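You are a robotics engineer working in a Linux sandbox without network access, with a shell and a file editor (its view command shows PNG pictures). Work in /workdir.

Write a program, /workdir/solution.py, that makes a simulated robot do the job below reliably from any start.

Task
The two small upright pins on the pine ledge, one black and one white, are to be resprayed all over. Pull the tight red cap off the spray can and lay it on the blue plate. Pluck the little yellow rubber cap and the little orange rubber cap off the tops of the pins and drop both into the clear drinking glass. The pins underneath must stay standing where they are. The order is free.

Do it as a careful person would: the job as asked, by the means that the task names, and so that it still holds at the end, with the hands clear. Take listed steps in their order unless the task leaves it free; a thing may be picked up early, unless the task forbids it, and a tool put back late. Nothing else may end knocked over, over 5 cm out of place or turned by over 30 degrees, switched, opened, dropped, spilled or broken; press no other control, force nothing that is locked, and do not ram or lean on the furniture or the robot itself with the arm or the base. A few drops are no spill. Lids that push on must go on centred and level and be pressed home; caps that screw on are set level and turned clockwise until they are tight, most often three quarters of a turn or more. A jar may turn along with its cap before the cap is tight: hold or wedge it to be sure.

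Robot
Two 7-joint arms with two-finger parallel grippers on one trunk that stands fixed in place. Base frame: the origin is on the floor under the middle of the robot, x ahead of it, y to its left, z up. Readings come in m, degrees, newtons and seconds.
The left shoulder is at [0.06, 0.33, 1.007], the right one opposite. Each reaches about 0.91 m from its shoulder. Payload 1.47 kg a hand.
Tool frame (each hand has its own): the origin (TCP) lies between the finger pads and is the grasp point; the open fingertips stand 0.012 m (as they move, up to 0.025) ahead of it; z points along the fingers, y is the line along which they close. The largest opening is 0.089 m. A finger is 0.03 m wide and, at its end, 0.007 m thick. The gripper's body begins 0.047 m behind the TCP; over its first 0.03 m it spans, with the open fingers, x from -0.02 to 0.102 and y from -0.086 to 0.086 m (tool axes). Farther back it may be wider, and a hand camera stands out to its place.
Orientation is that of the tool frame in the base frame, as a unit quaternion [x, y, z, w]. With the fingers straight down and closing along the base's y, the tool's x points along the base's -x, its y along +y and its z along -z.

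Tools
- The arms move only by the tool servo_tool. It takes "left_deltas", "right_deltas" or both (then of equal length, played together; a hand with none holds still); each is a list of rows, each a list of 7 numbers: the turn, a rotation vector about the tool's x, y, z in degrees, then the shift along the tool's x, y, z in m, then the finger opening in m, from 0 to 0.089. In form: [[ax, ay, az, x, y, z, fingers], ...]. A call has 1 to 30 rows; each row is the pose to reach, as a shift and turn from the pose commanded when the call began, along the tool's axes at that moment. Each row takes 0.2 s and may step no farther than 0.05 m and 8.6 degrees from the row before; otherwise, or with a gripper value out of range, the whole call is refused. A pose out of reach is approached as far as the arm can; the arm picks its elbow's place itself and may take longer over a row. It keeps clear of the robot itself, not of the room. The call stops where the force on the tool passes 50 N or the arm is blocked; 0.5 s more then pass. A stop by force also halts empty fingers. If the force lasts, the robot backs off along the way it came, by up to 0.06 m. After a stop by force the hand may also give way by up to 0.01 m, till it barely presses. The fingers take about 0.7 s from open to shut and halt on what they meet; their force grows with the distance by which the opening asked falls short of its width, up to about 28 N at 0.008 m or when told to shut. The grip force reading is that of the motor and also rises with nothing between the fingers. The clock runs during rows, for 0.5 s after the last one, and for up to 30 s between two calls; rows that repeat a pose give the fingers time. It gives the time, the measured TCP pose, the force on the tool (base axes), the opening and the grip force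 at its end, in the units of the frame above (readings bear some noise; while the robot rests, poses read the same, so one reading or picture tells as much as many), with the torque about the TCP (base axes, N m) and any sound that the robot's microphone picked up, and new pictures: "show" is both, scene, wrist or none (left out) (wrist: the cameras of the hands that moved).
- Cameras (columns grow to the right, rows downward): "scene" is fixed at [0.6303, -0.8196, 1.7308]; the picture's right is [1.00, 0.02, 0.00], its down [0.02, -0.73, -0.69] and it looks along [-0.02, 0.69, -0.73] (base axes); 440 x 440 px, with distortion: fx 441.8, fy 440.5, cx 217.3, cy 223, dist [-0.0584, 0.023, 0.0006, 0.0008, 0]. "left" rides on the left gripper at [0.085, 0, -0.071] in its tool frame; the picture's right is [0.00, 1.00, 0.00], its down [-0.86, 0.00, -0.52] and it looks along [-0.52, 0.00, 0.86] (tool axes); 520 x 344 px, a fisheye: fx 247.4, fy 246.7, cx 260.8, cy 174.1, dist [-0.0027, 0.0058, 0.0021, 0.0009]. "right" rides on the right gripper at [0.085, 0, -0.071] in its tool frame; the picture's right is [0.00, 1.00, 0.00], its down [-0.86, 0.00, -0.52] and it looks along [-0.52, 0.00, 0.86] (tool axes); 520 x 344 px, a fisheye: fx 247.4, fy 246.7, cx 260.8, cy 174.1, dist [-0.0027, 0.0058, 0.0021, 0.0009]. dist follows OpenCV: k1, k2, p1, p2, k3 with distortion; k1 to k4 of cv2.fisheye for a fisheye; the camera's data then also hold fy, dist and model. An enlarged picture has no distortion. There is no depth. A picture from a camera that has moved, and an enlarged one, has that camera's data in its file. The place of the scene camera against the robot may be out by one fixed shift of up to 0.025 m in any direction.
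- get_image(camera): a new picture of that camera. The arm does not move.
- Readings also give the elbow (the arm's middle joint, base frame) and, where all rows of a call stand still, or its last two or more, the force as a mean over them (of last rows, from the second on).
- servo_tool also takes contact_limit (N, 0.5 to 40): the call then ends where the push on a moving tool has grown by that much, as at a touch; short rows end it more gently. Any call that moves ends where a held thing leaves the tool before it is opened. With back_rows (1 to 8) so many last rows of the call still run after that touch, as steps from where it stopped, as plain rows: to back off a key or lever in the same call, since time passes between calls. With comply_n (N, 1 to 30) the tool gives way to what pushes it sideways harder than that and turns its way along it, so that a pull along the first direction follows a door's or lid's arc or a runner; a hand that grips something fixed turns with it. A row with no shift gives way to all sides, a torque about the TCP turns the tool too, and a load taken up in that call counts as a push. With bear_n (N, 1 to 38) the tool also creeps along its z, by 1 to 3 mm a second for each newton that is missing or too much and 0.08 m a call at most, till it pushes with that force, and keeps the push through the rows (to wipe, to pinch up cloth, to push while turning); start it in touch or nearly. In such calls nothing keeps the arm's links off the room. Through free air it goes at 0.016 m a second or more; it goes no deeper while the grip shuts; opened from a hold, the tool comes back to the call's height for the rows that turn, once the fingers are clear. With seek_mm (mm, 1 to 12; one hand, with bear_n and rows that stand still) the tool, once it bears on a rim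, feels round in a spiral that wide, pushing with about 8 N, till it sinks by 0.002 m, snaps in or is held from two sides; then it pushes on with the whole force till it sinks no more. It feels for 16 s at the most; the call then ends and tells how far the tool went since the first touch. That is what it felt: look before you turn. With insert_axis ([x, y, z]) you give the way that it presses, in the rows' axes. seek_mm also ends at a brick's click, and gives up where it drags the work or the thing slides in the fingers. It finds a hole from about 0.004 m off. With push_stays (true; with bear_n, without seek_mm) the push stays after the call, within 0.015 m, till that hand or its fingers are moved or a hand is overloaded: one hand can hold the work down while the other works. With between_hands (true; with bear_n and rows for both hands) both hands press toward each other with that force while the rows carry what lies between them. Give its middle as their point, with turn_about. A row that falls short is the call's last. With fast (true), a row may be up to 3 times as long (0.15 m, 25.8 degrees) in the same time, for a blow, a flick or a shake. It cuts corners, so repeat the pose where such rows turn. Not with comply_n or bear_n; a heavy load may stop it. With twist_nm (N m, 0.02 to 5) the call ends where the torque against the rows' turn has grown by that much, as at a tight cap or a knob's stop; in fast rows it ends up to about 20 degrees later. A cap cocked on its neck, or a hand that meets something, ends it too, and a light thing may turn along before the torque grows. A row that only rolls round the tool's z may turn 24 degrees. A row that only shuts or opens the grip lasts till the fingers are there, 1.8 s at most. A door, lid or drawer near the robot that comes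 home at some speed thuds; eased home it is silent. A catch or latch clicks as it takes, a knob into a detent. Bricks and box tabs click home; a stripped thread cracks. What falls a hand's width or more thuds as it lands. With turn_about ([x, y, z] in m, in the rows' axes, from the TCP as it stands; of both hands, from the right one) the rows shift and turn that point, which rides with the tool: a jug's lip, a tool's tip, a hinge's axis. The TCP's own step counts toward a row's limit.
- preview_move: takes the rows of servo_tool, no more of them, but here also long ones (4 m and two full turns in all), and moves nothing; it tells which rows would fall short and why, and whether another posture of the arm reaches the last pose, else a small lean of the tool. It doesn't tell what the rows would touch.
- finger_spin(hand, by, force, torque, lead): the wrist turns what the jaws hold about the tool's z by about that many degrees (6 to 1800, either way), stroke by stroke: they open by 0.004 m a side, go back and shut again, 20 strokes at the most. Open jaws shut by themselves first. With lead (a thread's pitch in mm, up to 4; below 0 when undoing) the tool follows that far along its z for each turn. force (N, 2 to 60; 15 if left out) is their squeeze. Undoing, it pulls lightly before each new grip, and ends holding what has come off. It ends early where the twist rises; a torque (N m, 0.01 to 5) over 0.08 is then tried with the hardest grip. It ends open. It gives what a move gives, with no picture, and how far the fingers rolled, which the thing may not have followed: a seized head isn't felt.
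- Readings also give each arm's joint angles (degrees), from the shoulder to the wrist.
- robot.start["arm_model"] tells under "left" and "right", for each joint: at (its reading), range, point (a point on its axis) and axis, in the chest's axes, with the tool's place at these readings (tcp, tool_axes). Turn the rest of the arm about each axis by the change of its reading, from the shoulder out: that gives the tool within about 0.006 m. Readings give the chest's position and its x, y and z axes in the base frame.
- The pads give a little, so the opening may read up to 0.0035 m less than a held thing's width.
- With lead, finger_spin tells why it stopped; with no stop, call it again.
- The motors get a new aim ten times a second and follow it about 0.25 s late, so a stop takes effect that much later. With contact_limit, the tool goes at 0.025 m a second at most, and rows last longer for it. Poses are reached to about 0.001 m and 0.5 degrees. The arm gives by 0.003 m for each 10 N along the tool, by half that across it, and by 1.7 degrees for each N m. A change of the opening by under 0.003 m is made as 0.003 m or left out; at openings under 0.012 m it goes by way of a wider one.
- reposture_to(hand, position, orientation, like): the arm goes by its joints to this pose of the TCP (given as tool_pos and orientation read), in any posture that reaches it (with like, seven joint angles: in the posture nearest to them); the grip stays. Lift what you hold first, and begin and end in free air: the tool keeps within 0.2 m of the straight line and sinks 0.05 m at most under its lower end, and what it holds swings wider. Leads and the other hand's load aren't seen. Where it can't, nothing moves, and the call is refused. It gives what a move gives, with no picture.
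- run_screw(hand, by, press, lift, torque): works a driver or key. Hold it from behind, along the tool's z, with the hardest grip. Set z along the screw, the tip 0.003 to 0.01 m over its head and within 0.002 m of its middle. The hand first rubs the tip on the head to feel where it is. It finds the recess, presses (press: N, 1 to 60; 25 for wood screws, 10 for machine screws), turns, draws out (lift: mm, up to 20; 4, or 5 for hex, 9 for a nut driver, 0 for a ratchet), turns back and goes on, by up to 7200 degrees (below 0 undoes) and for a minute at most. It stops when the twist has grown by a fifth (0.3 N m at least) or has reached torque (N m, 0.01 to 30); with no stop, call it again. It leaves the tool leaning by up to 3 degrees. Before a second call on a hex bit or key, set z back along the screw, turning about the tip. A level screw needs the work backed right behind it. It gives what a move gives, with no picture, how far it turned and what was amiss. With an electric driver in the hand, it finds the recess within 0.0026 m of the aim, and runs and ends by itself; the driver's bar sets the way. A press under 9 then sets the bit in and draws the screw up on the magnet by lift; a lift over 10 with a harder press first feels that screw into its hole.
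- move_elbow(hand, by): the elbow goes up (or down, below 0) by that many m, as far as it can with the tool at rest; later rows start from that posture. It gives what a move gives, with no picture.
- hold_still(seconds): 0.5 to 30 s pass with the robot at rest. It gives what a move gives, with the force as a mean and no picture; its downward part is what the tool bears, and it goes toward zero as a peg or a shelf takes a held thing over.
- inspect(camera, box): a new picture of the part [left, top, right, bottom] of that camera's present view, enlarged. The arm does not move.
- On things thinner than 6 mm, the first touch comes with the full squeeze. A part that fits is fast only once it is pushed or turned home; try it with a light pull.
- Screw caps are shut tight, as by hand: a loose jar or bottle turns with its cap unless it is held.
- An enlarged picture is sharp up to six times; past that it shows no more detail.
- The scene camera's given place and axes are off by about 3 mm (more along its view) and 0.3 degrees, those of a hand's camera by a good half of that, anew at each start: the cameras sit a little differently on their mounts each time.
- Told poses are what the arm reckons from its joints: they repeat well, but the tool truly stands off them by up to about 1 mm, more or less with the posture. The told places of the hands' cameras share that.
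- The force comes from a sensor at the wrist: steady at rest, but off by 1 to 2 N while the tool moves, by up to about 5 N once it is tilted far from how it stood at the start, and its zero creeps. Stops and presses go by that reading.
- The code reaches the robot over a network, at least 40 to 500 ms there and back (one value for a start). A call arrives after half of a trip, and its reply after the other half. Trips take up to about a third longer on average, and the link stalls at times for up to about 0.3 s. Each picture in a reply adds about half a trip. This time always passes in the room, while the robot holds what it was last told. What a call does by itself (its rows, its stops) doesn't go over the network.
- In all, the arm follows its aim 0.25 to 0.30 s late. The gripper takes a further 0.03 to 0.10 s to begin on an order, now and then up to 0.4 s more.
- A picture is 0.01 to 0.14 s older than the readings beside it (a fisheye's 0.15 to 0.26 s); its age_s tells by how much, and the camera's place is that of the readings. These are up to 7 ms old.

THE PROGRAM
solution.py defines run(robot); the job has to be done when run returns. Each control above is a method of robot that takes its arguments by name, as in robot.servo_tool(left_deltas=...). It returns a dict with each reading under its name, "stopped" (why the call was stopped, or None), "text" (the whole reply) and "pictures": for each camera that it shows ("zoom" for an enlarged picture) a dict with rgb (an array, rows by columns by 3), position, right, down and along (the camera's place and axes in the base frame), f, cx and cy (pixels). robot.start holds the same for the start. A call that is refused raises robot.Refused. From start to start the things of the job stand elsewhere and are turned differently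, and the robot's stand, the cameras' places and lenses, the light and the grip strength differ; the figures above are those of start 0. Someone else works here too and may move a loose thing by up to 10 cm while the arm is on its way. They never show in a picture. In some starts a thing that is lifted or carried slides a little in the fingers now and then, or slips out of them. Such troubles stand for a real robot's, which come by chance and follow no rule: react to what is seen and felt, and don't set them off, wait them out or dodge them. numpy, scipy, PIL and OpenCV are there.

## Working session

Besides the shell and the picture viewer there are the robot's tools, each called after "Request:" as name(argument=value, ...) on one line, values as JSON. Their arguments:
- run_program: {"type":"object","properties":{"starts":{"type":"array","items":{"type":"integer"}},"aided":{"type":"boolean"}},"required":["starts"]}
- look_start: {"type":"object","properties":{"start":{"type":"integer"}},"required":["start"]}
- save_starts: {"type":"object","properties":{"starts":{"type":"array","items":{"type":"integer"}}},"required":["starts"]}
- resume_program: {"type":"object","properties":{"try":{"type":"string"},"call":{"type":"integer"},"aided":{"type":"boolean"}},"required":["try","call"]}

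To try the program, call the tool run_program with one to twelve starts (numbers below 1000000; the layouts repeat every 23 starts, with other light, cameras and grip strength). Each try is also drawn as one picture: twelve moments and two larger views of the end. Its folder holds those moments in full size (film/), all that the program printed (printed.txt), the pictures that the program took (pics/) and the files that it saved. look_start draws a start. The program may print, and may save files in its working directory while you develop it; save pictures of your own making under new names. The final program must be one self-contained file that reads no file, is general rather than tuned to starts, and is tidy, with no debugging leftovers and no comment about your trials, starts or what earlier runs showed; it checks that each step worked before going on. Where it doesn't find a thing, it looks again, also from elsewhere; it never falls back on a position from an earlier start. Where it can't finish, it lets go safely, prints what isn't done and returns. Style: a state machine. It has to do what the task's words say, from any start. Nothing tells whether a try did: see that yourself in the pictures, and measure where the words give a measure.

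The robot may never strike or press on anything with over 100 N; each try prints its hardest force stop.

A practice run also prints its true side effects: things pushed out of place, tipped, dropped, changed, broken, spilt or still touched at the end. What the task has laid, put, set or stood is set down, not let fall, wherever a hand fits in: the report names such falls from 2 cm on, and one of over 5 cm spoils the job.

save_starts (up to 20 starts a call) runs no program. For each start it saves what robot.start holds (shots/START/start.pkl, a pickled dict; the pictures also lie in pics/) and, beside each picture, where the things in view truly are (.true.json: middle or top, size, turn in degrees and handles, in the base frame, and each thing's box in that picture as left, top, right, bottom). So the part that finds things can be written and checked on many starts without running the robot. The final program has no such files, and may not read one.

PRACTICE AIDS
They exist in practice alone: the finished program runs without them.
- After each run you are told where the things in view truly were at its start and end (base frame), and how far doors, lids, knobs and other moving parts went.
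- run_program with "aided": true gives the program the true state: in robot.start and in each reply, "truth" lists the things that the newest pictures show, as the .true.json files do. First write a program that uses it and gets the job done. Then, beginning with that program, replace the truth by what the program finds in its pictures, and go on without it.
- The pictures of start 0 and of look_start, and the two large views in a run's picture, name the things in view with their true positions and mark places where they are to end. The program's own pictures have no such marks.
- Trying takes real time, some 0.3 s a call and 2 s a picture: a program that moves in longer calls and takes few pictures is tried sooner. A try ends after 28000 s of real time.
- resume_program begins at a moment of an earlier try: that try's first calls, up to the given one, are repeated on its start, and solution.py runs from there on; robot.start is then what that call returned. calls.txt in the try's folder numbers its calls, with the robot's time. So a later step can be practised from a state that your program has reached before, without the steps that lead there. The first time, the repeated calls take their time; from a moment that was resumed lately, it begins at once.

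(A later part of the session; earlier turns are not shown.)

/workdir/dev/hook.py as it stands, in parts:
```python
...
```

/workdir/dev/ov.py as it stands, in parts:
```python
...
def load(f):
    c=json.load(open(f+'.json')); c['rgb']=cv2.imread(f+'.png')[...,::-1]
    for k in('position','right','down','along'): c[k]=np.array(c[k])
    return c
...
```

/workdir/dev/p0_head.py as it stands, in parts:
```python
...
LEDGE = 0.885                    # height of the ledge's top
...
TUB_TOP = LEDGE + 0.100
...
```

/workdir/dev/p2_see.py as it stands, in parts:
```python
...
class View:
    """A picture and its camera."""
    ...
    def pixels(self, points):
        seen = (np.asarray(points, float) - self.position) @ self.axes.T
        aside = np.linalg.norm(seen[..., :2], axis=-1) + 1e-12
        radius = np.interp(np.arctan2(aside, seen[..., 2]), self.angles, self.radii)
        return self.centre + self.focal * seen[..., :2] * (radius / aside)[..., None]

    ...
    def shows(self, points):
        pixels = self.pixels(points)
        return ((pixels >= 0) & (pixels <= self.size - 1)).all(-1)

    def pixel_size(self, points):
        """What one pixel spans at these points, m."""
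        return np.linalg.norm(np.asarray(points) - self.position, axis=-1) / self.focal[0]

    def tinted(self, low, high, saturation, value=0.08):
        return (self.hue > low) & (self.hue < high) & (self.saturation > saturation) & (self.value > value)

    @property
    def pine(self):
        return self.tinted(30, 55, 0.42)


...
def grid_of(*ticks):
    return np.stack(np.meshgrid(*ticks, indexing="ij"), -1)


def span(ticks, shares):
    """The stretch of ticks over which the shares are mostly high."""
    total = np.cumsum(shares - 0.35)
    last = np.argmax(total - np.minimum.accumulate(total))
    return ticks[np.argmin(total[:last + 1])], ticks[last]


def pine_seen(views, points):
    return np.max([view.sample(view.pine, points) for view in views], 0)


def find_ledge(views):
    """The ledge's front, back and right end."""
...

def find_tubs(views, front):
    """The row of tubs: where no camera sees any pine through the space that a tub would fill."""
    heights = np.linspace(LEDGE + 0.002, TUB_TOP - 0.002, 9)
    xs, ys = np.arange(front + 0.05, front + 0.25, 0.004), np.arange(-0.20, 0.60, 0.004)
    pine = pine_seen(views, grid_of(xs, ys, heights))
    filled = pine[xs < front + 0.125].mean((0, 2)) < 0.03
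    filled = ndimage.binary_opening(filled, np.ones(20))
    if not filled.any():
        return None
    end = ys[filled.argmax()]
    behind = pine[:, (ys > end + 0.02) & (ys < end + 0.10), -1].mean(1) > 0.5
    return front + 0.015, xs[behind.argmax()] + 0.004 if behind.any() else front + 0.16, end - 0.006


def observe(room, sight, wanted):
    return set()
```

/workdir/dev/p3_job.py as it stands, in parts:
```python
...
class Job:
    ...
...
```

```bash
        return self.room.solids(*without) + other.solids()

    def travel(self, hand, goal):
        hand.back_off()
        if np.abs((hand.pose - goal) / [1, 1, 1, 500, 500]).max() > 0.002:
            path = route(hand.name, hand.pose, goal, hand.gap, self.obstacles(hand, hand.holds),
                         hand.load, self.room.hazard)
            hand.go(path, 0.015 if hand.holds else 0.025)

    def look(self, hand, *wanted):
        """Bring the room up to date from the hand's camera; gives the names of the things seen."""
        held = {other.holds for other in self.hands.values()}
        things = [thing for thing in ("can", "plate", "glass") if thing not in held and thing not in wanted]
        return observe(self.room, Sight(self.robot, hand.name), [*things, *wanted])

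    def close_in(self, hand, thing, opening, plan, spared):
        """Bring the open fingers to the planned grasp, looking on the way in case something is moved."""
        for _ in range(3):
            place, grasp = self.room.place_of(thing), plan()
            hand.back_off()
            hand.set_fingers(opening)
            self.travel(hand, backed(grasp, STAND_OFF))
            hand.way_out = hand.pose
            for distance in (0.4 * STAND_OFF, 0):
                if thing not in self.look(hand, thing):
                    raise Setback(f"the {thing} is not to be seen")
                shift = self.room.place_of(thing) - place
                aim = grasp + [*shift, 0, 0, 0]
                free = clearance(approach(aim), hand_solids(opening), self.obstacles(hand, *spared)).min()
                if np.linalg.norm(shift) > 0.015 or free < 0.001:
                    break
                hand.go_to(backed(aim, distance), contact_limit=6)
            else:
                return
        raise Setback(f"the {thing} does not stay in one place")

    def bring_over(self, hand, thing, plan):
        """Carry the load to the pose planned over a thing, and see that the thing is still there."""
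        for _ in range(4):
            place = self.room.place_of(thing)
            self.travel(hand, plan())
            if thing not in self.look(hand, thing):
                raise Setback(f"the {thing} is not to be seen")
            if np.linalg.norm(self.room.place_of(thing) - place) < 0.006:
                return
        raise Setback(f"the {thing} does not stay in one place")

    def cap_grasp(self, hand, colour):
        cap = colour + " cap"
        spared = (cap, colour + " pin") if self.room.on_pin(colour) else (cap,)
        return plan_cap_grasp(hand.name, self.room.caps[colour], self.room.solids(*spared), self.room.on_pin(colour))

    def hand_for_cap(self, colour):
        """A hand that reaches both the cap and the glass."""
        for hand in self.hands.values():
            with contextlib.suppress(Setback):
                self.cap_grasp(hand, colour)
                plan_drop(hand.name, self.room.glass, CAP_HELD_AT, self.room.solids(colour + " cap"))
                return hand
        return None

    def can_move(self, hand, target):
        top = LID_TOP if self.room.capped else CAN_TOP
        return plan_can_move(hand.name, self.room.can, target, -self.can_turn, self.room.solids("can"), top)

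    def plan_carry(self, targets):
        """Take the first of the targets to which a hand can carry the can."""
        for target in targets:
            for hand in reversed(self.hands.values()):
                with contextlib.suppress(Setback):
                    pick, put = self.can_move(hand, target)
                    load = [solid.in_tool(pick) for solid in can_solids(self.room.can, self.room.capped)]
                    route(hand.name, pick + CAN_LIFT * UP, put + CAN_LIFT * UP, 2 * CAN_RADIUS,
                          self.room.solids("can"), load, self.room.hazard)
                    self.hand, self.can_target = hand, target
                    return self.carry_can
        raise Setback("no way to move the can")

    def work_spots(self, colours):
        """Places at which the can may be uncapped and leaves room to deal with these caps."""
        room, here = self.room, self.room.can
        for spot in room.work_spots()[:24]:
            room.can = spot
            fit = all(self.hand_for_cap(colour) for colour in colours)
            room.can = here
            if fit and (not room.capped or plan_uncapping(spot, room.solids("can"), 0.009)):
                yield spot

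    # ---- states

    def wake(self):
        """Turn both hands from hanging down to looking ahead, cameras on top."""
        for hand in self.hands.values():
            model, side = self.robot.start["arm_model"][hand.name], SIDE[hand.name]
            start = hand.pose
            start[3] += 360 * round((180 * np.sign(model["at"][6] * model["axis"][6][2]) - start[3]) / 360)
            ahead = np.array(LOOKOUTS[hand.name][0], float) + [FIRST_FRONTS[0], 0, 0, 0, 0]
            hand.go([start, np.array([0.38, 0.27 * side, 1.22, -10 * side, 90]), ahead], 0.04)
        return self.measure_ledge

    def measure_ledge(self):
        room = self.room
        for front in FIRST_FRONTS:
            room.front = front
            for hand in self.hands.values():
                hand.go_to(self.lookout(hand), 0.025)
            views = [Sight(self.robot, name) for name in self.hands]
            edges = find_ledge(views)
            if edges:
                room.front, room.back, room.end = edges
                room.tubs = find_tubs(views, room.front)
                return self.survey
        raise Setback("the ledge is not to be seen")

    def survey(self):
        """Look for everything from the hands' resting places, and from elsewhere for what is missing."""
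        self.task = "survey"
        room = self.room
        held = {hand.holds for hand in self.hands.values()}
        missing = [thing for thing in ("can", "plate", "glass", "lid", "orange cap", "yellow cap")
                   if thing not in held and not (thing == "lid" and room.capped)]
        for hand in self.hands.values():
            self.travel(hand, self.lookout(hand))
        for number in range(len(LOOKOUTS["right"])):
            for hand in self.hands.values():
                if missing:
                    self.travel(hand, self.lookout(hand, number))
                    seen = observe(room, Sight(self.robot, hand.name), missing)
                    missing = [thing for thing in missing if thing not in seen]
                    self.travel(hand, self.lookout(hand))
        room.forget(missing)
        return self.choose

    def choose(self):
        room = self.room
        for self.hand in self.hands.values():
            if self.hand.holds:
                self.task = self.hand.holds
                return self.lay_lid if self.hand.holds == "lid" else self.drop_cap
        caps = [colour for colour in COLOURS
                if colour in room.caps and room.glass is not None and self.open_task(colour + " cap")]
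        for colour in caps:
            self.task, self.hand = colour + " cap", self.hand_for_cap(colour)
            if self.hand:
                return self.pluck_cap
        if caps and room.can is not None and self.open_task("making room"):
            self.task = "making room"
            return self.plan_carry(self.work_spots(caps))
        if room.plate is not None and self.open_task("lid"):
            self.task = "lid"
            if room.capped and room.can is not None:
                if plan_uncapping(room.can, room.solids("can")):
                    return self.hold_can
                return self.plan_carry(self.work_spots([]))
            if room.lid is not None and not room.lid_on_plate():
                return self.pick_up_lid
        if room.can is not None and self.can_astray() > 0.015 and self.open_task("can"):
            self.task = "can"
            return self.plan_carry(room.spots_near(self.can_home))
        return None

    def can_astray(self):
        return 0.0 if self.can_home is None else np.linalg.norm(self.room.can - self.can_home)

    def pluck_cap(self):
        room, hand, cap = self.room, self.hand, self.task
        colour = cap.split()[0]
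        self.close_in(hand, cap, CAP_OPEN, lambda: self.cap_grasp(hand, colour), (cap, colour + " pin"))
        hand.grip(cap, [Solid(room.caps[colour], [0, 0, 0], pad=0.015)], 0.015, (0.0165, 0.030))
        del room.caps[colour]
        hand.way_out = None
        hand.go_to(hand.pose + 0.03 * UP, 0.005)
        return self.drop_cap

    def drop_cap(self):
        room, hand = self.room, self.hand
        self.bring_over(hand, "glass", lambda: plan_drop(hand.name, room.glass, hand.load[0].centre, room.solids()))
        hand.release()
        hand.go_to(hand.pose + 0.02 * UP)
        return self.survey

    def grip_can(self, hand, plan):
        room = self.room
        self.close_in(hand, "can", OPEN, plan, ("can",))
        hand.grip("can", can_solids(room.can, room.capped), 0.05, (0.060, 0.070))
        if self.can_home is None:
            self.can_home = room.can

    def carry_can(self):
        room, hand = self.room, self.hand
        self.grip_can(hand, lambda: self.can_move(hand, self.can_target)[0])
        pick = hand.pose
        put = plan_can_put(hand.name, pick, room.can, self.can_target, -self.can_turn, room.solids("can"))
        try:
            hand.go_to(pick + CAN_LIFT * UP, 0.003)
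            self.travel(hand, put + CAN_LIFT * UP)
        finally:
            self.can_turn += hand.pose[3] - pick[3]
            room.can = point_at(hand.pose, axes_of(pick).T @ [*(room.can - pick[:2]), 0])[:2]
            hand.way_out = backed(hand.pose, STAND_OFF)
        hand.set_down(CAN_LIFT + 0.02)
        return self.survey

    def hold_can(self):
        def plan():
            poses = plan_uncapping(self.room.can, self.room.solids("can"))
            if not poses:
                raise Setback("no way to get both hands to the can")
            return poses[0]

        self.grip_can(self.hands["left"], plan)
        return self.pull_lid

    def pull_lid(self):
        room, left, right = self.room, self.hands["left"], self.hands["right"]
        self.close_in(right, "lid", OPEN, lambda: plan_pull(room.can, room.solids("can"), left.pose), ("can",))
        right.grip("lid", [post(room.can, CAN_RADIUS, CAN_SHOULDER, LID_TOP)], 0.05, (0.058, 0.070))
        start, slack = right.pose, right.reading("contact_force")
        left.rise_by(0.0, 1) if False else None
        stopped = right.rise_by(LID_LIFT, 0.003)
        for _ in range(6):
            if stopped or np.linalg.norm(right.reading("contact_force") - slack) < 3:
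                break
            stopped = right.rise_by(0.01, 0.003)
        if right.pose[2] - start[2] < LID_LIFT - 0.005 or np.linalg.norm(right.reading("contact_force") - slack) > 3:
            right.follow([right.pose, start], 0.004, contact_limit=30)
            right.release()
            raise Setback("the red cap does not come off")
        room.capped, right.way_out, self.hand = False, None, right
        return self.lay_lid

    def lay_lid(self):
        room, hand = self.room, self.hand
        self.bring_over(hand, "plate", lambda: plan_lay(hand.name, room.plate, hand.load[0], hand.pose[4],
                                                        self.obstacles(hand, "plate")))
        lid = hand.load[0]
        hand.set_down(LID_HOVER + 0.015)
        room.lid = lid.in_room(hand.pose)
        return self.recover

    def pick_up_lid(self):
        room = self.room
        hand = self.hand = self.hands["right"]
        self.close_in(hand, "lid", OPEN, lambda: plan_lid_grasp(hand.name, room.lid, room.solids("lid")), ("lid",))
        hand.grip("lid", [room.lid], 0.04, (0.044, 0.070))
        room.lid, hand.way_out = None, None
        hand.go_to(hand.pose + LID_HOVER * UP, 0.005)
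        return self.lay_lid

    def recover(self):
        """Stand the can down if it is held, get the hands clear and look afresh."""
        if self.room.back is None:
            return self.measure_ledge if self.open_task("ledge") else None
        for hand in self.hands.values():
            hand.back_off()
        for hand in self.hands.values():
            if hand.holds == "can":
                hand.set_down(0.06)
            elif hand.holds and not self.open_task(hand.holds):
                self.put_aside(hand)
        return self.survey

    def put_aside(self, hand):
        """Set the held thing down at a free place on the ledge."""
        for spot in self.room.work_spots()[:10]:
            with contextlib.suppress(Setback):
                self.travel(hand, plan_lay(hand.name, spot, hand.load[0], hand.pose[4], self.obstacles(hand)))
                break
        hand.set_down(hand.pose[2] - LEDGE)

    def finish(self):
        """Leave the hands empty and clear, and say what is not done."""
        room = self.room
        for hand in self.hands.values():
            with contextlib.suppress(Setback, self.robot.Refused):
                if hand.holds == "can":
                    hand.set_down(0.06)
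                elif hand.holds:
                    self.put_aside(hand)
                if room.back is not None:
                    self.travel(hand, self.lookout(hand))
        undone = [f"the {colour} cap is not seen in the glass" for colour in COLOURS if colour not in room.in_glass]
        if not room.lid_on_plate():
            undone.append("the red cap is not seen on the plate")
        if room.can is None or self.can_astray() > 0.045:
            undone.append("the can is not seen standing in its place")
        print("Not done: " + "; ".join(undone) + "." if undone else "Done.")


def run(robot):
    Job(robot).run()
EOF
sed -i '/left.rise_by(0.0, 1) if False else None/d' dev/p3_job.py
python3 - <<'EOF'
import re
p='/workdir/dev/p0_head.py'; s=open(p).read()
s=s.replace("import itertools\n","import collections\nimport contextlib\nimport itertools\n")
s=s.rstrip()+'''


class Slip(Setback):
    """A held thing has left the fingers."""

    def __init__(self, thing):
        super().__init__(f"the {thing} slipped out of the fingers")


'''
open(p,'w').write(s)
p='/workdir/dev/p1_plan.py'; s=open(p).read()
s=s.replace("LID_LIFT = 0.046                 # takes the lid's rim over the nozzle\n","""LID_LIFT = 0.046                 # takes the lid's rim over the nozzle
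LID_HOVER = 0.026                # the lid is carried this far above the plate's well
CAN_LIFT = 0.008                 # the can is carried this far above the ledge
""")
a=s.index("def plan_uncapping"); b=s.index("def route(")
s=s[:a]+'''def lid_pulls(place, solids):
    """The right hand's grasps of the lid on the can, their paths and the room that each has."""
    pulls = np.array([pose_at([*place, LID_TOP - LID_GRIP], [0, 0, 0.002], bearing("right", place) + turn, pitch)
                      for turn in range(-10, 71, 10) for pitch in (34, 42)])
    paths = np.array([np.vstack([approach(pull), rise(pull, LID_LIFT)]) for pull in pulls])
    return pulls, paths, rate("right", paths, hand_solids(OPEN), solids)


def pull_merit(pulls, paths, room, hold):
    """The merit of each pull beside the left hand's hold."""
    other = [part.in_room(hold) for part in hand_solids(2 * CAN_RADIUS)]
    apart = np.full(len(pulls), -1.0)
    usable = room >= LEAST_ROOM
    if usable.any():
        apart[usable] = rate("right", paths[usable], hand_solids(OPEN), other)
    return np.where(apart >= 0.010, merit("right", pulls, room, 38) + np.minimum(apart - 0.022, 0), -np.inf)


def plan_pull(place, solids, hold):
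    pulls, paths, room = lid_pulls(place, solids)
    return best(pulls, pull_merit(pulls, paths, room, hold), "reach the red cap")


def plan_uncapping(place, solids, spare=0.006):
    """The left hand's hold on the can and the right hand's grasp of its lid, if both have that room to spare."""
    pulls, paths, pull_room = lid_pulls(place, solids)
    pull_room[(pull_room < spare) | (spare_reach("right", paths).min(1) < LEAST_REACH + spare / 2)] = -1
    if pull_room.max() < 0:
        return None
    holds, hold_room = can_grasps("left", place, range(-60, 21, 10), solids, LID_TOP + LID_LIFT + 0.02)
    hold_room[(hold_room < spare) | (spare_reach("left", holds) < LEAST_REACH + spare / 2)] = -1
    hold_merit = merit("left", holds, hold_room, 12)
    most = merit("right", pulls, pull_room, 38).max()
    found, found_merit = None, -np.inf
    for index in np.argsort(-hold_merit)[:40]:
        if not hold_merit[index] + most > found_merit:
            break
        value = hold_merit[index] + pull_merit(pulls, paths, pull_room, holds[index])
        if value.max() > found_merit:
            found, found_merit = (holds[index], pulls[value.argmax()]), value.max()
    return found


def can_puts(hand, picks, source, target, turn, solids):
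    """For each pick the best pose that stands the can at target, turned by about turn, and its merit."""
    puts, values = [], []
    for extra in (0, -7, 7, -14, 14):
        poses = np.array([pose_at([*target, pick[2]], [*(source - pick[:2]), 0] @ axes_of(pick),
                                  pick[3] + turn + extra, pick[4]) for pick in picks])
        room = rate(hand, [approach(pose) for pose in poses], hand_solids(OPEN), solids)
        puts.append(poses)
        values.append(merit(hand, poses, room, 22) - 4e-4 * abs(extra))
    return np.array(puts)[np.argmax(values, 0), np.arange(len(picks))], np.max(values, 0)


def plan_can_move(hand, source, target, turn, solids, top):
    """Grasp and set-down poses that take the can from source to target."""
    picks, room = can_grasps(hand, source, range(-40, 41, 10), solids, top)
    picks, room = picks[room >= LEAST_ROOM], room[room >= LEAST_ROOM]
    if not len(picks):
        raise Setback("no way to grasp the can")
    puts, values = can_puts(hand, picks, source, target, turn, solids)
    values += merit(hand, picks, room, 22) + 0.05 * picks[:, 2]
    return best(list(zip(picks, puts)), values, "move the can")


def plan_can_put(hand, pick, source, target, turn, solids):
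    return best(*can_puts(hand, [pick], source, target, turn, solids), "set the can down")


def plan_lay(hand, place, load, pitch, solids):
    """The pose that holds the load a little above a place, at the pitch at which it was gripped."""
    heading = bearing(hand, place)
    outward = np.array([np.cos(np.radians(heading)), np.sin(np.radians(heading))])
    below = load.pad - ((load.skin - load.centre) @ axes_of(np.array([0, 0, 0, 0, pitch]))[2]).min()
    poses, losses = [], []
    for short, turn in itertools.product((0, 0.010, 0.020), range(-50, 51, 10)):
        poses.append(pose_at([*(place - short * outward), PLATE_WELL + below], load.centre, heading + turn, pitch))
        losses.append(0.3 * short)
    paths = [np.vstack([approach(pose), rise(pose, LID_HOVER)]) for pose in poses]
    room = rate(hand, paths, hand_solids(OPEN), solids[1:])
    return best(poses, merit(hand, poses, room, pitch) - losses, "reach the plate") + LID_HOVER * UP


def plan_lid_grasp(hand, lid, solids):
    """A grasp of the lid where it stands or lies: across it, or from end to end."""
    axis = lid.axes[:, 2]
    headings = bearing(hand, lid.centre) + np.arange(-60, 61, 10)
    if abs(axis[2]) < 0.5:
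        headings = np.degrees(np.arctan2(axis[1], axis[0])) + np.arange(-270, 271, 90)
        headings = headings[np.abs(headings - bearing(hand, lid.centre)) < 80]
    grasps = [pose_at(lid.centre + [0, 0, 0.008], [0, 0, 0.004], heading, pitch)
              for heading in headings for pitch in range(30, 61, 6)]
    room = rate(hand, [approach(grasp) for grasp in grasps], hand_solids(OPEN), solids)
    return best(grasps, merit(hand, grasps, room, 40, plenty=0.012), "reach the red cap")


'''+s[b:]
s=s.replace('''    return grasps, can_grasp_room(hand, place, grasps, solids, top)


def can_grasp_room(hand, place, grasps, solids, top):
    room =''','''    room =''').replace("    return np.where(by_can >= 0.002, room, -1.0)","    return grasps, np.where(by_can >= 0.002, room, -1.0)")
s=s.replace('''        self.caps = {}                              # colour: middle of a cap that stands or lies free
''','''        self.caps = {}                              # colour: middle of a cap that stands or lies free
        self.in_glass = set()                       # colours of the caps seen in the glass

    def place_of(self, thing):
        if thing == "lid":
            return self.can if self.capped else self.lid.centre[:2]
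        return self.caps[thing.split()[0]][:2] if thing.endswith("cap") else getattr(self, thing)

    def forget(self, things):
        for thing in things:
            if thing.endswith("cap"):
                self.caps.pop(thing.split()[0], None)
                self.in_glass.discard(thing.split()[0])
            else:
                setattr(self, thing, None)

    def on_pin(self, colour):
        return self.caps[colour][2] > PIN_TOP

    def lid_on_plate(self):
        return (self.lid is not None and self.plate is not None
                and np.linalg.norm(self.lid.centre[:2] - self.plate) < PLATE_RADIUS - CAN_RADIUS - 0.01)
''')
a=s.index("    def work_spots(self):")
s=s[:a]+'''    def room_for_can(self, places):
        feet = np.c_[places, np.full(len(places), LEDGE + 0.01)]
        room = np.min([solid.distance(feet) for solid in self.solids("ledge", "can")], 0)
        return np.minimum(room, self.inside(feet) + 0.01) - CAN_RADIUS

    def work_spots(self):
        """Free places for the can, those that both arms reach best coming first."""
        grid = np.array(list(itertools.product(np.arange(self.front + 0.06, self.back - 0.05, 0.025),
                                               np.arange(-0.25, 0.26, 0.02))))
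        room = self.room_for_can(grid)
        stretch = np.max([np.linalg.norm(grid - shoulder[:2], axis=1) for shoulder in SHOULDER.values()], 0)
        loss = np.maximum(stretch, 0.72) - 1.5 * np.minimum(room, 0.05)
        if self.can is not None:
            loss += 0.15 * np.linalg.norm(grid - self.can, axis=1)
        order = np.argsort(loss)
        return grid[order[room[order] >= 0.018]]

    def spots_near(self, home):
        """Free places for the can at and about its home, the nearest first."""
        turns = np.radians(np.arange(0, 360, 45))
        ring = np.c_[np.cos(turns), np.sin(turns)]
        places = home + np.vstack([[0, 0], 0.01 * ring, 0.025 * ring])
        return places[self.room_for_can(places) >= 0.004]


'''
open(p,'w').write(s)
EOF
cat > dev/hook.py <<'EOF'


# ---- dev hook
import json as _json, time as _time
np.set_printoptions(precision=4, suppress=True, linewidth=170)
_LOG = []
class _Robot:
    def __init__(s, r):
        s._r, s.start, s.Refused = r, r.start, r.Refused; s.truth = r.start.get('truth'); s.n = 0; s.known = {}; s.last = r.start; s.note(s.truth, 0)
    def note(s, truth, t):
        by = {}
        for th in truth or []: by.setdefault(th['name'], []).append(th)
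        for name in ('spray can', 'tumbler', 'side plate', 'lid'):
            if name in by:
                c = np.array(by[name][0]['centre'])
                if name in s.known and np.linalg.norm(c - s.known[name]) > 0.003: _log(f'   MOVED {name} {s.known[name]} -> {c}')
                s.known[name] = c
    def __getattr__(s, name):
        f = getattr(s._r, name)
        def call(**kw):
            r = f(**kw); s.n += 1
            if r.get('pictures') and 'truth' in r:
                s.truth = r['truth']; s.note(s.truth, 0)
            if name == 'servo_tool':
                s.last = r
                h = 'left' if 'left_deltas' in kw else 'right'
                o = 'right' if h == 'left' else 'left'
                _log(f"  #{s.n} t={r['clock']:.1f} {h} n={len(kw[h + '_deltas'])} p={np.array(r[h + '_tool_pos'])} F={r[h + '_contact_force']} gap={r[h + '_finger_gap']} gf={r[h + '_grasp_force']} q={r[h + '_joint angles']} oF={r.get(o + '_contact_force')} op={r.get(o + '_tool_pos')} stop={r['stopped']}")
                extra = [l for l in r['text'].split('\n') if any(w in l for w in ('short', 'sound', 'thud', 'click', 'reach', 'clear of'))]
                if extra: _log('     TEXT ' + ' | '.join(extra)[:400])
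            if r.get('pictures'):
                k = list(r['pictures'])[0]
                _PICS.append(dict(n=s.n, kind=k, position=list(map(float, r['pictures'][k]['position'])), truth=r.get('truth'), state=_STATE[0], gap={h: s.last[h + '_finger_gap'] for h in ('left', 'right')}))
            return r
        return call
_PICS = []; _STATE = ['']
def _log(x): _LOG.append(x)
_R = [None]
def _true_observe(room, sight, wanted):
    T = _R[0].truth; seen = set(); g = lambda n: [t for t in T if t['name'] == n]
    for thing, name in (('can', 'spray can'), ('plate', 'side plate'), ('glass', 'tumbler')):
        if thing in wanted and g(name): setattr(room, thing, np.array(g(name)[0]['centre'][:2])); seen.add(thing)
    if 'lid' in wanted and g('lid'):
        t = g('lid')[0]; seen.add('lid')
        if room.capped: room.can = np.array(t['centre'][:2])
        else: room.lid = post(t['centre'], CAN_RADIUS, *t['foot_top_z'])
    caps = [np.array(t['centre']) for t in g('masking cap')]
    if not room.pins and len(caps) == 2:
        caps.sort(key=lambda c: c[1]); room.pins = {'orange': caps[0][:2], 'yellow': caps[1][:2]}
    zooms = []
    for col in COLOURS:
        if col + ' cap' not in wanted or col not in room.pins: continue
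        for c in list(caps):
            if np.linalg.norm(c[:2] - room.pins[col]) < 0.01 and c[2] > 0.92:
                room.caps[col] = c; seen.add(col + ' cap'); caps = [x for x in caps if x is not c]; zooms.append((c, 0.04))
    for col in COLOURS:
        if col + ' cap' not in wanted or col + ' cap' in seen: continue
        for c in list(caps):
            if c[2] > 0.92 and any(np.linalg.norm(c[:2] - p) < 0.01 for p in room.pins.values()): continue
            if room.glass is not None and np.linalg.norm(c[:2] - room.glass) < 0.04: room.in_glass.add(col); room.caps.pop(col, 0)
            else: room.caps[col] = c
            seen.add(col + ' cap'); caps = [x for x in caps if x is not c]; break
    if _STATE[0] == 'survey' and 'glass' in seen: zooms = zooms[-1:] + [(np.r_[room.glass, 0.94], 0.08)]
    elif _STATE[0] != 'survey': zooms = []
    for p, r in zooms: sight.close_up(p, r)
    return seen
if USE_TRUTH: observe = _true_observe
def _wrap(name):
    f = getattr(Job, name)
    def g(self):
        _STATE[0] = name; _log(f'== {name} task={self.task} t={_R[0].last["clock"]:.0f} #{_R[0].n}')
        return f(self)
    setattr(Job, name, g)
for _n in 'wake measure_ledge survey choose pluck_cap drop_cap carry_can hold_can pull_lid lay_lid pick_up_lid recover finish'.split(): _wrap(_n)
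_close = Job.close_in
def _close_in(self, hand, thing, *a):
    _close(self, hand, thing, *a); _log(f'   at {thing}: {hand.name} {hand.pose}')
Job.close_in = _close_in
_print = print
def print(*a):
    _print(*a); _log('!! ' + ' '.join(map(str, a)))
def run(robot):
    _R[0] = _Robot(robot); job = Job(_R[0])
    try: job.run()
    finally:
        r = job.room; _log(f'ledge {r.front} {r.back} {r.end} tubs {r.tubs}')
        open('log.txt', 'w').write('\n'.join(_LOG) + '\n'); _json.dump(_PICS, open('piclog.json', 'w'))
EOF
cat > dev/build.sh <<'EOF'
#!/bin/bash
# build.sh truth|see|final
cd /workdir
cat dev/p0_head.py dev/p1_plan.py dev/p2_see.py dev/p3_job.py > solution.py
case $1 in
 truth) echo "USE_TRUTH = True" >> solution.py; cat dev/hook.py >> solution.py;;
 see) echo "USE_TRUTH = False" >> solution.py; cat dev/hook.py >> solution.py;;
esac
python3 -m py_compile solution.py && rm -rf __pycache__; wc -l solution.py
EOF
chmod +x dev/build.sh; dev/build.sh truth
cat > dev/t_ledge.py <<'EOF'
import pickle
exec(''.join(open(f'dev/{p}.py').read() for p in('p0_head','p1_plan','p2_see')))
for s in (2,8,9):
    d=pickle.load(open(f'runs/007_start{s}/survey.pkl','rb'))
    V=[View(p) for n,p,t in d['pics'][:2]]
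    e=find_ledge(V); print(s,np.round(e,3),np.round(find_tubs(V,e[0]),3),[t['centre'] for t in d['truth'] if t['name']=='plunger pin'][0], sorted(t['centre'][1] for n,p,T in d['pics'][:2] for t in T if 'tub' in t['name'])[:1])
EOF
python3 dev/t_ledge.py; python3 -c "
import pickle;d=pickle.load(open('runs/007_start2/survey.pkl','rb'));print(d['pics'][0][2][:3])"
```

```text
1247 solution.py
2 [ 0.646  0.998 -0.532] [0.661 0.812 0.126] [0.72, -0.077, 0.9] [0.178]
[{'name': 'spray can', 'centre': [0.74, 0.049, 0.974], 'size': [0.066, 0.066, 0.179], 'yaw': 114.0, 'tilt': 0, 'foot_top_z': [0.885, 1.064]}, {'name': 'side plate', 'centre': [0.897, -0.418, 0.895], 'size': [0.2, 0.197, 0.02], 'yaw': -110.0, 'tilt': 0, 'foot_top_z': [0.885, 0.905]}, {'name': 'masking cap', 'centre': [0.72, -0.077, 0.925], 'size': [0.024, 0.023, 0.02], 'yaw': -180.0, 'tilt': 0, 'foot_top_z': [0.915, 0.935]}]Traceback (most recent call last):
  File "/workdir/dev/t_ledge.py", line 6, in <module>
    e=find_ledge(V); print(s,np.round(e,3),np.round(find_tubs(V,e[0]),3),[t['centre'] for t in d['truth'] if t['name']=='plunger pin'][0], sorted(t['centre'][1] for n,p,T in d['pics'][:2] for t in T if 'tub' in t['name'])[:1])
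                                           ~~~~~~~~^^^^^^^^^^^^^^^^^^^^^
    return _wrapfunc(a, 'round', decimals=decimals, out=out)
    return _wrapit(obj, method, *args, **kwds)
    result = getattr(arr, method)(*args, **kwds)
TypeError: unsupported operand type(s) for *: 'NoneType' and 'float'
```

```bash
cd /workdir; cat > dev/t_ledge.py <<'EOF'
import pickle
exec(''.join(open(f'dev/{p}.py').read() for p in('p0_head','p1_plan','p2_see')))
ims=[]
for s in (2,8,9):
    d=pickle.load(open(f'runs/007_start{s}/survey.pkl','rb'))
    V=[View(p) for n,p,t in d['pics'][:2]]
    e=find_ledge(V); print(s,np.round(e,3),find_tubs(V,e[0]),[t['centre'] for t in d['truth'] if t['name']=='plunger pin'][0], sorted(t['centre'] for n,p,T in d['pics'][:2] for t in T if 'tub' in t['name'])[:1])
    for v in V: ims.append(np.where(v.pine[...,None],v.rgb//2+[127,0,127],v.rgb).astype(np.uint8))
cv2.imwrite('pics/m.png',np.vstack([np.hstack(ims[0::2]),np.hstack(ims[1::2])])[...,::-1])
EOF
python3 dev/t_ledge.py
```

```text
2 [ 0.646  0.998 -0.532] (np.float64(0.6610000000000003), np.float64(0.8120000000000004), np.float64(0.12600000000000028)) [0.72, -0.077, 0.9] [[0.745, 0.178, 0.935]]
8 [ 0.642  1.002 -0.528] None [0.751, -0.01, 0.9] [[0.776, 0.245, 0.935]]
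9 [ 0.502  0.898 -0.9  ] None [0.57, 0.028, 0.9] [[0.595, 0.283, 0.935]]
```

View /workdir/pics/m.png

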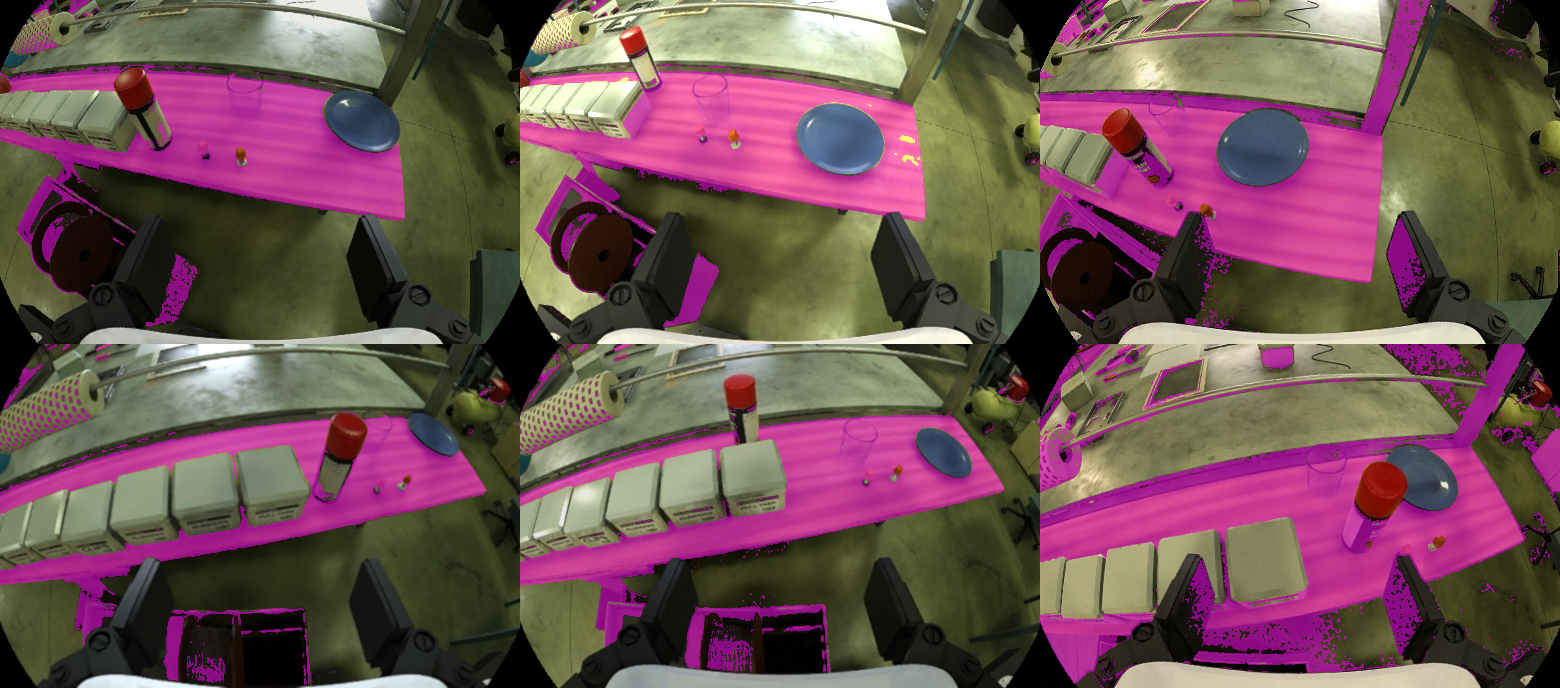

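```bash
cd /workdir; cat > dev/t_wb.py <<'EOF'
import pickle,json
exec(''.join(open(f'dev/{p}.py').read() for p in('p0_head','p1_plan','p2_see')))
def hs(m):
    h=cv2.cvtColor(np.float32(m/255)[None,None],cv2.COLOR_RGB2HSV)[0,0]; return h
R=[]
for s in range(32):
    st=pickle.load(open(f'shots/{s}/start.pkl','rb'))
    T=json.load(open(f'shots/{s}/pics/000_scene.true.json'))['things']
    px=[t['centre'][0] for t in T if t['name']=='plunger pin'][0]
    for cam in('right','left'):
        v=View(st['pictures'][cam]); im=v.rgb.astype(float)
        wh=np.median(im[335:,200:320].reshape(-1,3),0)
        y0=v.position[1]
        P=grid_of(np.linspace(px+0.1,px+0.22,9),np.linspace(y0-0.15,y0+0.15,25),[0.885]).reshape(-1,3); P=P[v.shows(P)]
        if len(P)<20: continue
        uv=v.pixels(P).round().astype(int); c=im[uv[:,1],uv[:,0]]; c=c[(c[:,0]>1.5*c[:,2])]
        if len(c)<20: continue
        pine=np.median(c,0); fl=np.median(im[110:170,200:320].reshape(-1,3),0)
        g=wh.mean()/wh
        R.append([*hs(pine),*hs(pine*g),*hs(fl),*hs(fl*g),*wh])
R=np.array(R); np.set_printoptions(precision=2,suppress=True,linewidth=200)
print(len(R)); print(np.percentile(R,[0,10,50,90,100],axis=0)); print(R.std(0))
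EOF
python3 dev/t_wb.py
```

```text
53
[[ 40.     0.36   0.29  28.34   0.25   0.29  53.33   0.46   0.19  55.97   0.29   0.18  73.    81.    64.  ]
 [ 43.14   0.38   0.58  37.5    0.27   0.55  58.21   0.49   0.21  58.38   0.38   0.2   90.6   94.2   77.1 ]
 [ 46.96   0.45   0.67  42.2    0.36   0.64  63.24   0.52   0.25  62.04   0.42   0.23 114.   116.    98.  ]
 [ 51.1    0.57   0.76  45.72   0.48   0.72  68.52   0.56   0.32  66.72   0.47   0.3  179.   181.5  173.2 ]
 [ 54.87   0.68   0.84  59.27   0.57   0.83  71.11   0.63   0.37  79.6    0.55   0.36 254.   254.   254.  ]]
[ 2.98  0.08  0.09  4.58  0.08  0.09  3.92  0.03  0.04  4.29  0.04  0.04 41.11 40.95 44.71]
```

```bash
cd /workdir; python3 - <<'EOF'
p='/workdir/dev/p2_see.py'; s=open(p).read()
s=s.replace('''    @property
    def pine(self):
        return self.tinted(30, 55, 0.42)
''','''    @functools.cached_property
    def pine(self):
        """Where the picture shows pine, judged by the ledge's usual colour in it."""
        chroma = self.saturation * self.value
        likely = self.tinted(30, 58, 0.35)
        likely &= chroma >= np.percentile(chroma[likely], 50) if likely.any() else False
        if not likely.any():
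            return likely
        hue, saturation, usual = (np.median(channel[likely]) for channel in (self.hue, self.saturation, chroma))
        return self.tinted(hue - 11, hue + 11, 0.72 * saturation) & (chroma > 0.35 * usual)
''')
a=s.index("def find_tubs"); b=s.index("def observe")
s=s[:a]+'''def find_tubs(views, front, back):
    """The row of tubs: where no camera sees any pine through the space that a tub would fill."""
    xs, ys = np.arange(front, back, 0.004), np.arange(-0.20, 0.70, 0.004)
    pine = pine_seen(views, grid_of(xs, ys, np.linspace(LEDGE + 0.002, TUB_TOP - 0.002, 9))).mean(2)
    row = (ys > 0.40) & (ys < 0.60)
    near, far = span(xs, 1 - 4 * pine[:, row].mean(1))
    if not 0.08 < far - near < 0.2:
        return None
    filled = pine[(xs > near + 0.012) & (xs < far - 0.012)].mean(0) < 0.12
    return near - 0.004, far + 0.004, ys[ndimage.binary_opening(filled, np.ones(18)).argmax()] - 0.008


'''+s[b:]
open(p,'w').write(s)
p='/workdir/dev/p0_head.py'; s=open(p).read()
s=s.replace("import itertools\n","import functools\nimport itertools\n"); open(p,'w').write(s)
EOF
sed -i 's/find_tubs(views, room.front)/find_tubs(views, room.front, room.back)/' dev/p3_job.py; sed -i 's/find_tubs(V,e\[0\])/np.round(find_tubs(V,e[0],e[1]) or 0,3)/' dev/t_ledge.py; python3 dev/t_ledge.py; dev/build.sh truth
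```

```text
2 [ 0.646  0.994 -0.54 ] [0.678 0.814 0.112] [0.72, -0.077, 0.9] [[0.745, 0.178, 0.935]]
8 [ 0.65   0.998 -0.532] [0.71  0.85  0.184] [0.751, -0.01, 0.9] [[0.776, 0.245, 0.935]]
9 [ 0.506  0.846 -0.9  ] [0.534 0.666 0.22 ] [0.57, 0.028, 0.9] [[0.595, 0.283, 0.935]]
1253 solution.py
```

Request:
run_program(starts=[0], aided=true)

```text
start 0: the program ran to its end; ended at 186 s after 104 calls; force stops 0; side effects: none; picture: runs/008_start0/film.png
truly, at the start (base frame, m): spray can middle [0.865, -0.042, 0.974], turned 102.0 degrees; side plate middle [0.833, -0.372, 0.895], turned -177.0 degrees; masking cap middle [0.72, -0.126, 0.925], turned 180.0 degrees; tumbler middle [0.879, -0.198, 0.931], turned -83.0 degrees; masking cap middle [0.72, -0.206, 0.925], turned 180.0 degrees; plunger pin middle [0.72, -0.126, 0.9], turned 180.0 degrees; plunger pin middle [0.72, -0.206, 0.9], turned 180.0 degrees
truly, at the end (base frame, m): spray can middle [0.865, -0.043, 0.974], turned 102.0 degrees; side plate middle [0.833, -0.372, 0.895], turned -177.0 degrees; masking cap middle [0.894, -0.186, 0.907], turned 86.0 degrees; tumbler middle [0.879, -0.198, 0.931], turned -83.0 degrees; plunger pin middle [0.72, -0.126, 0.9], turned 180.0 degrees; plunger pin middle [0.72, -0.206, 0.9], turned 180.0 degrees; fixings tub middle [0.748, 0.254, 0.935], turned -90.0 degrees; fixings tub middle [0.745, 0.129, 0.935], turned -90.0 degrees; fixings tub middle [0.747, 0.379, 0.935], turned -91.0 degrees
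truly, parts that move: spline reel turns from 0 (shut) to 360 (open) degrees: 0 at the start, 0 to 0 on the way, 0 at the end
Done.
```

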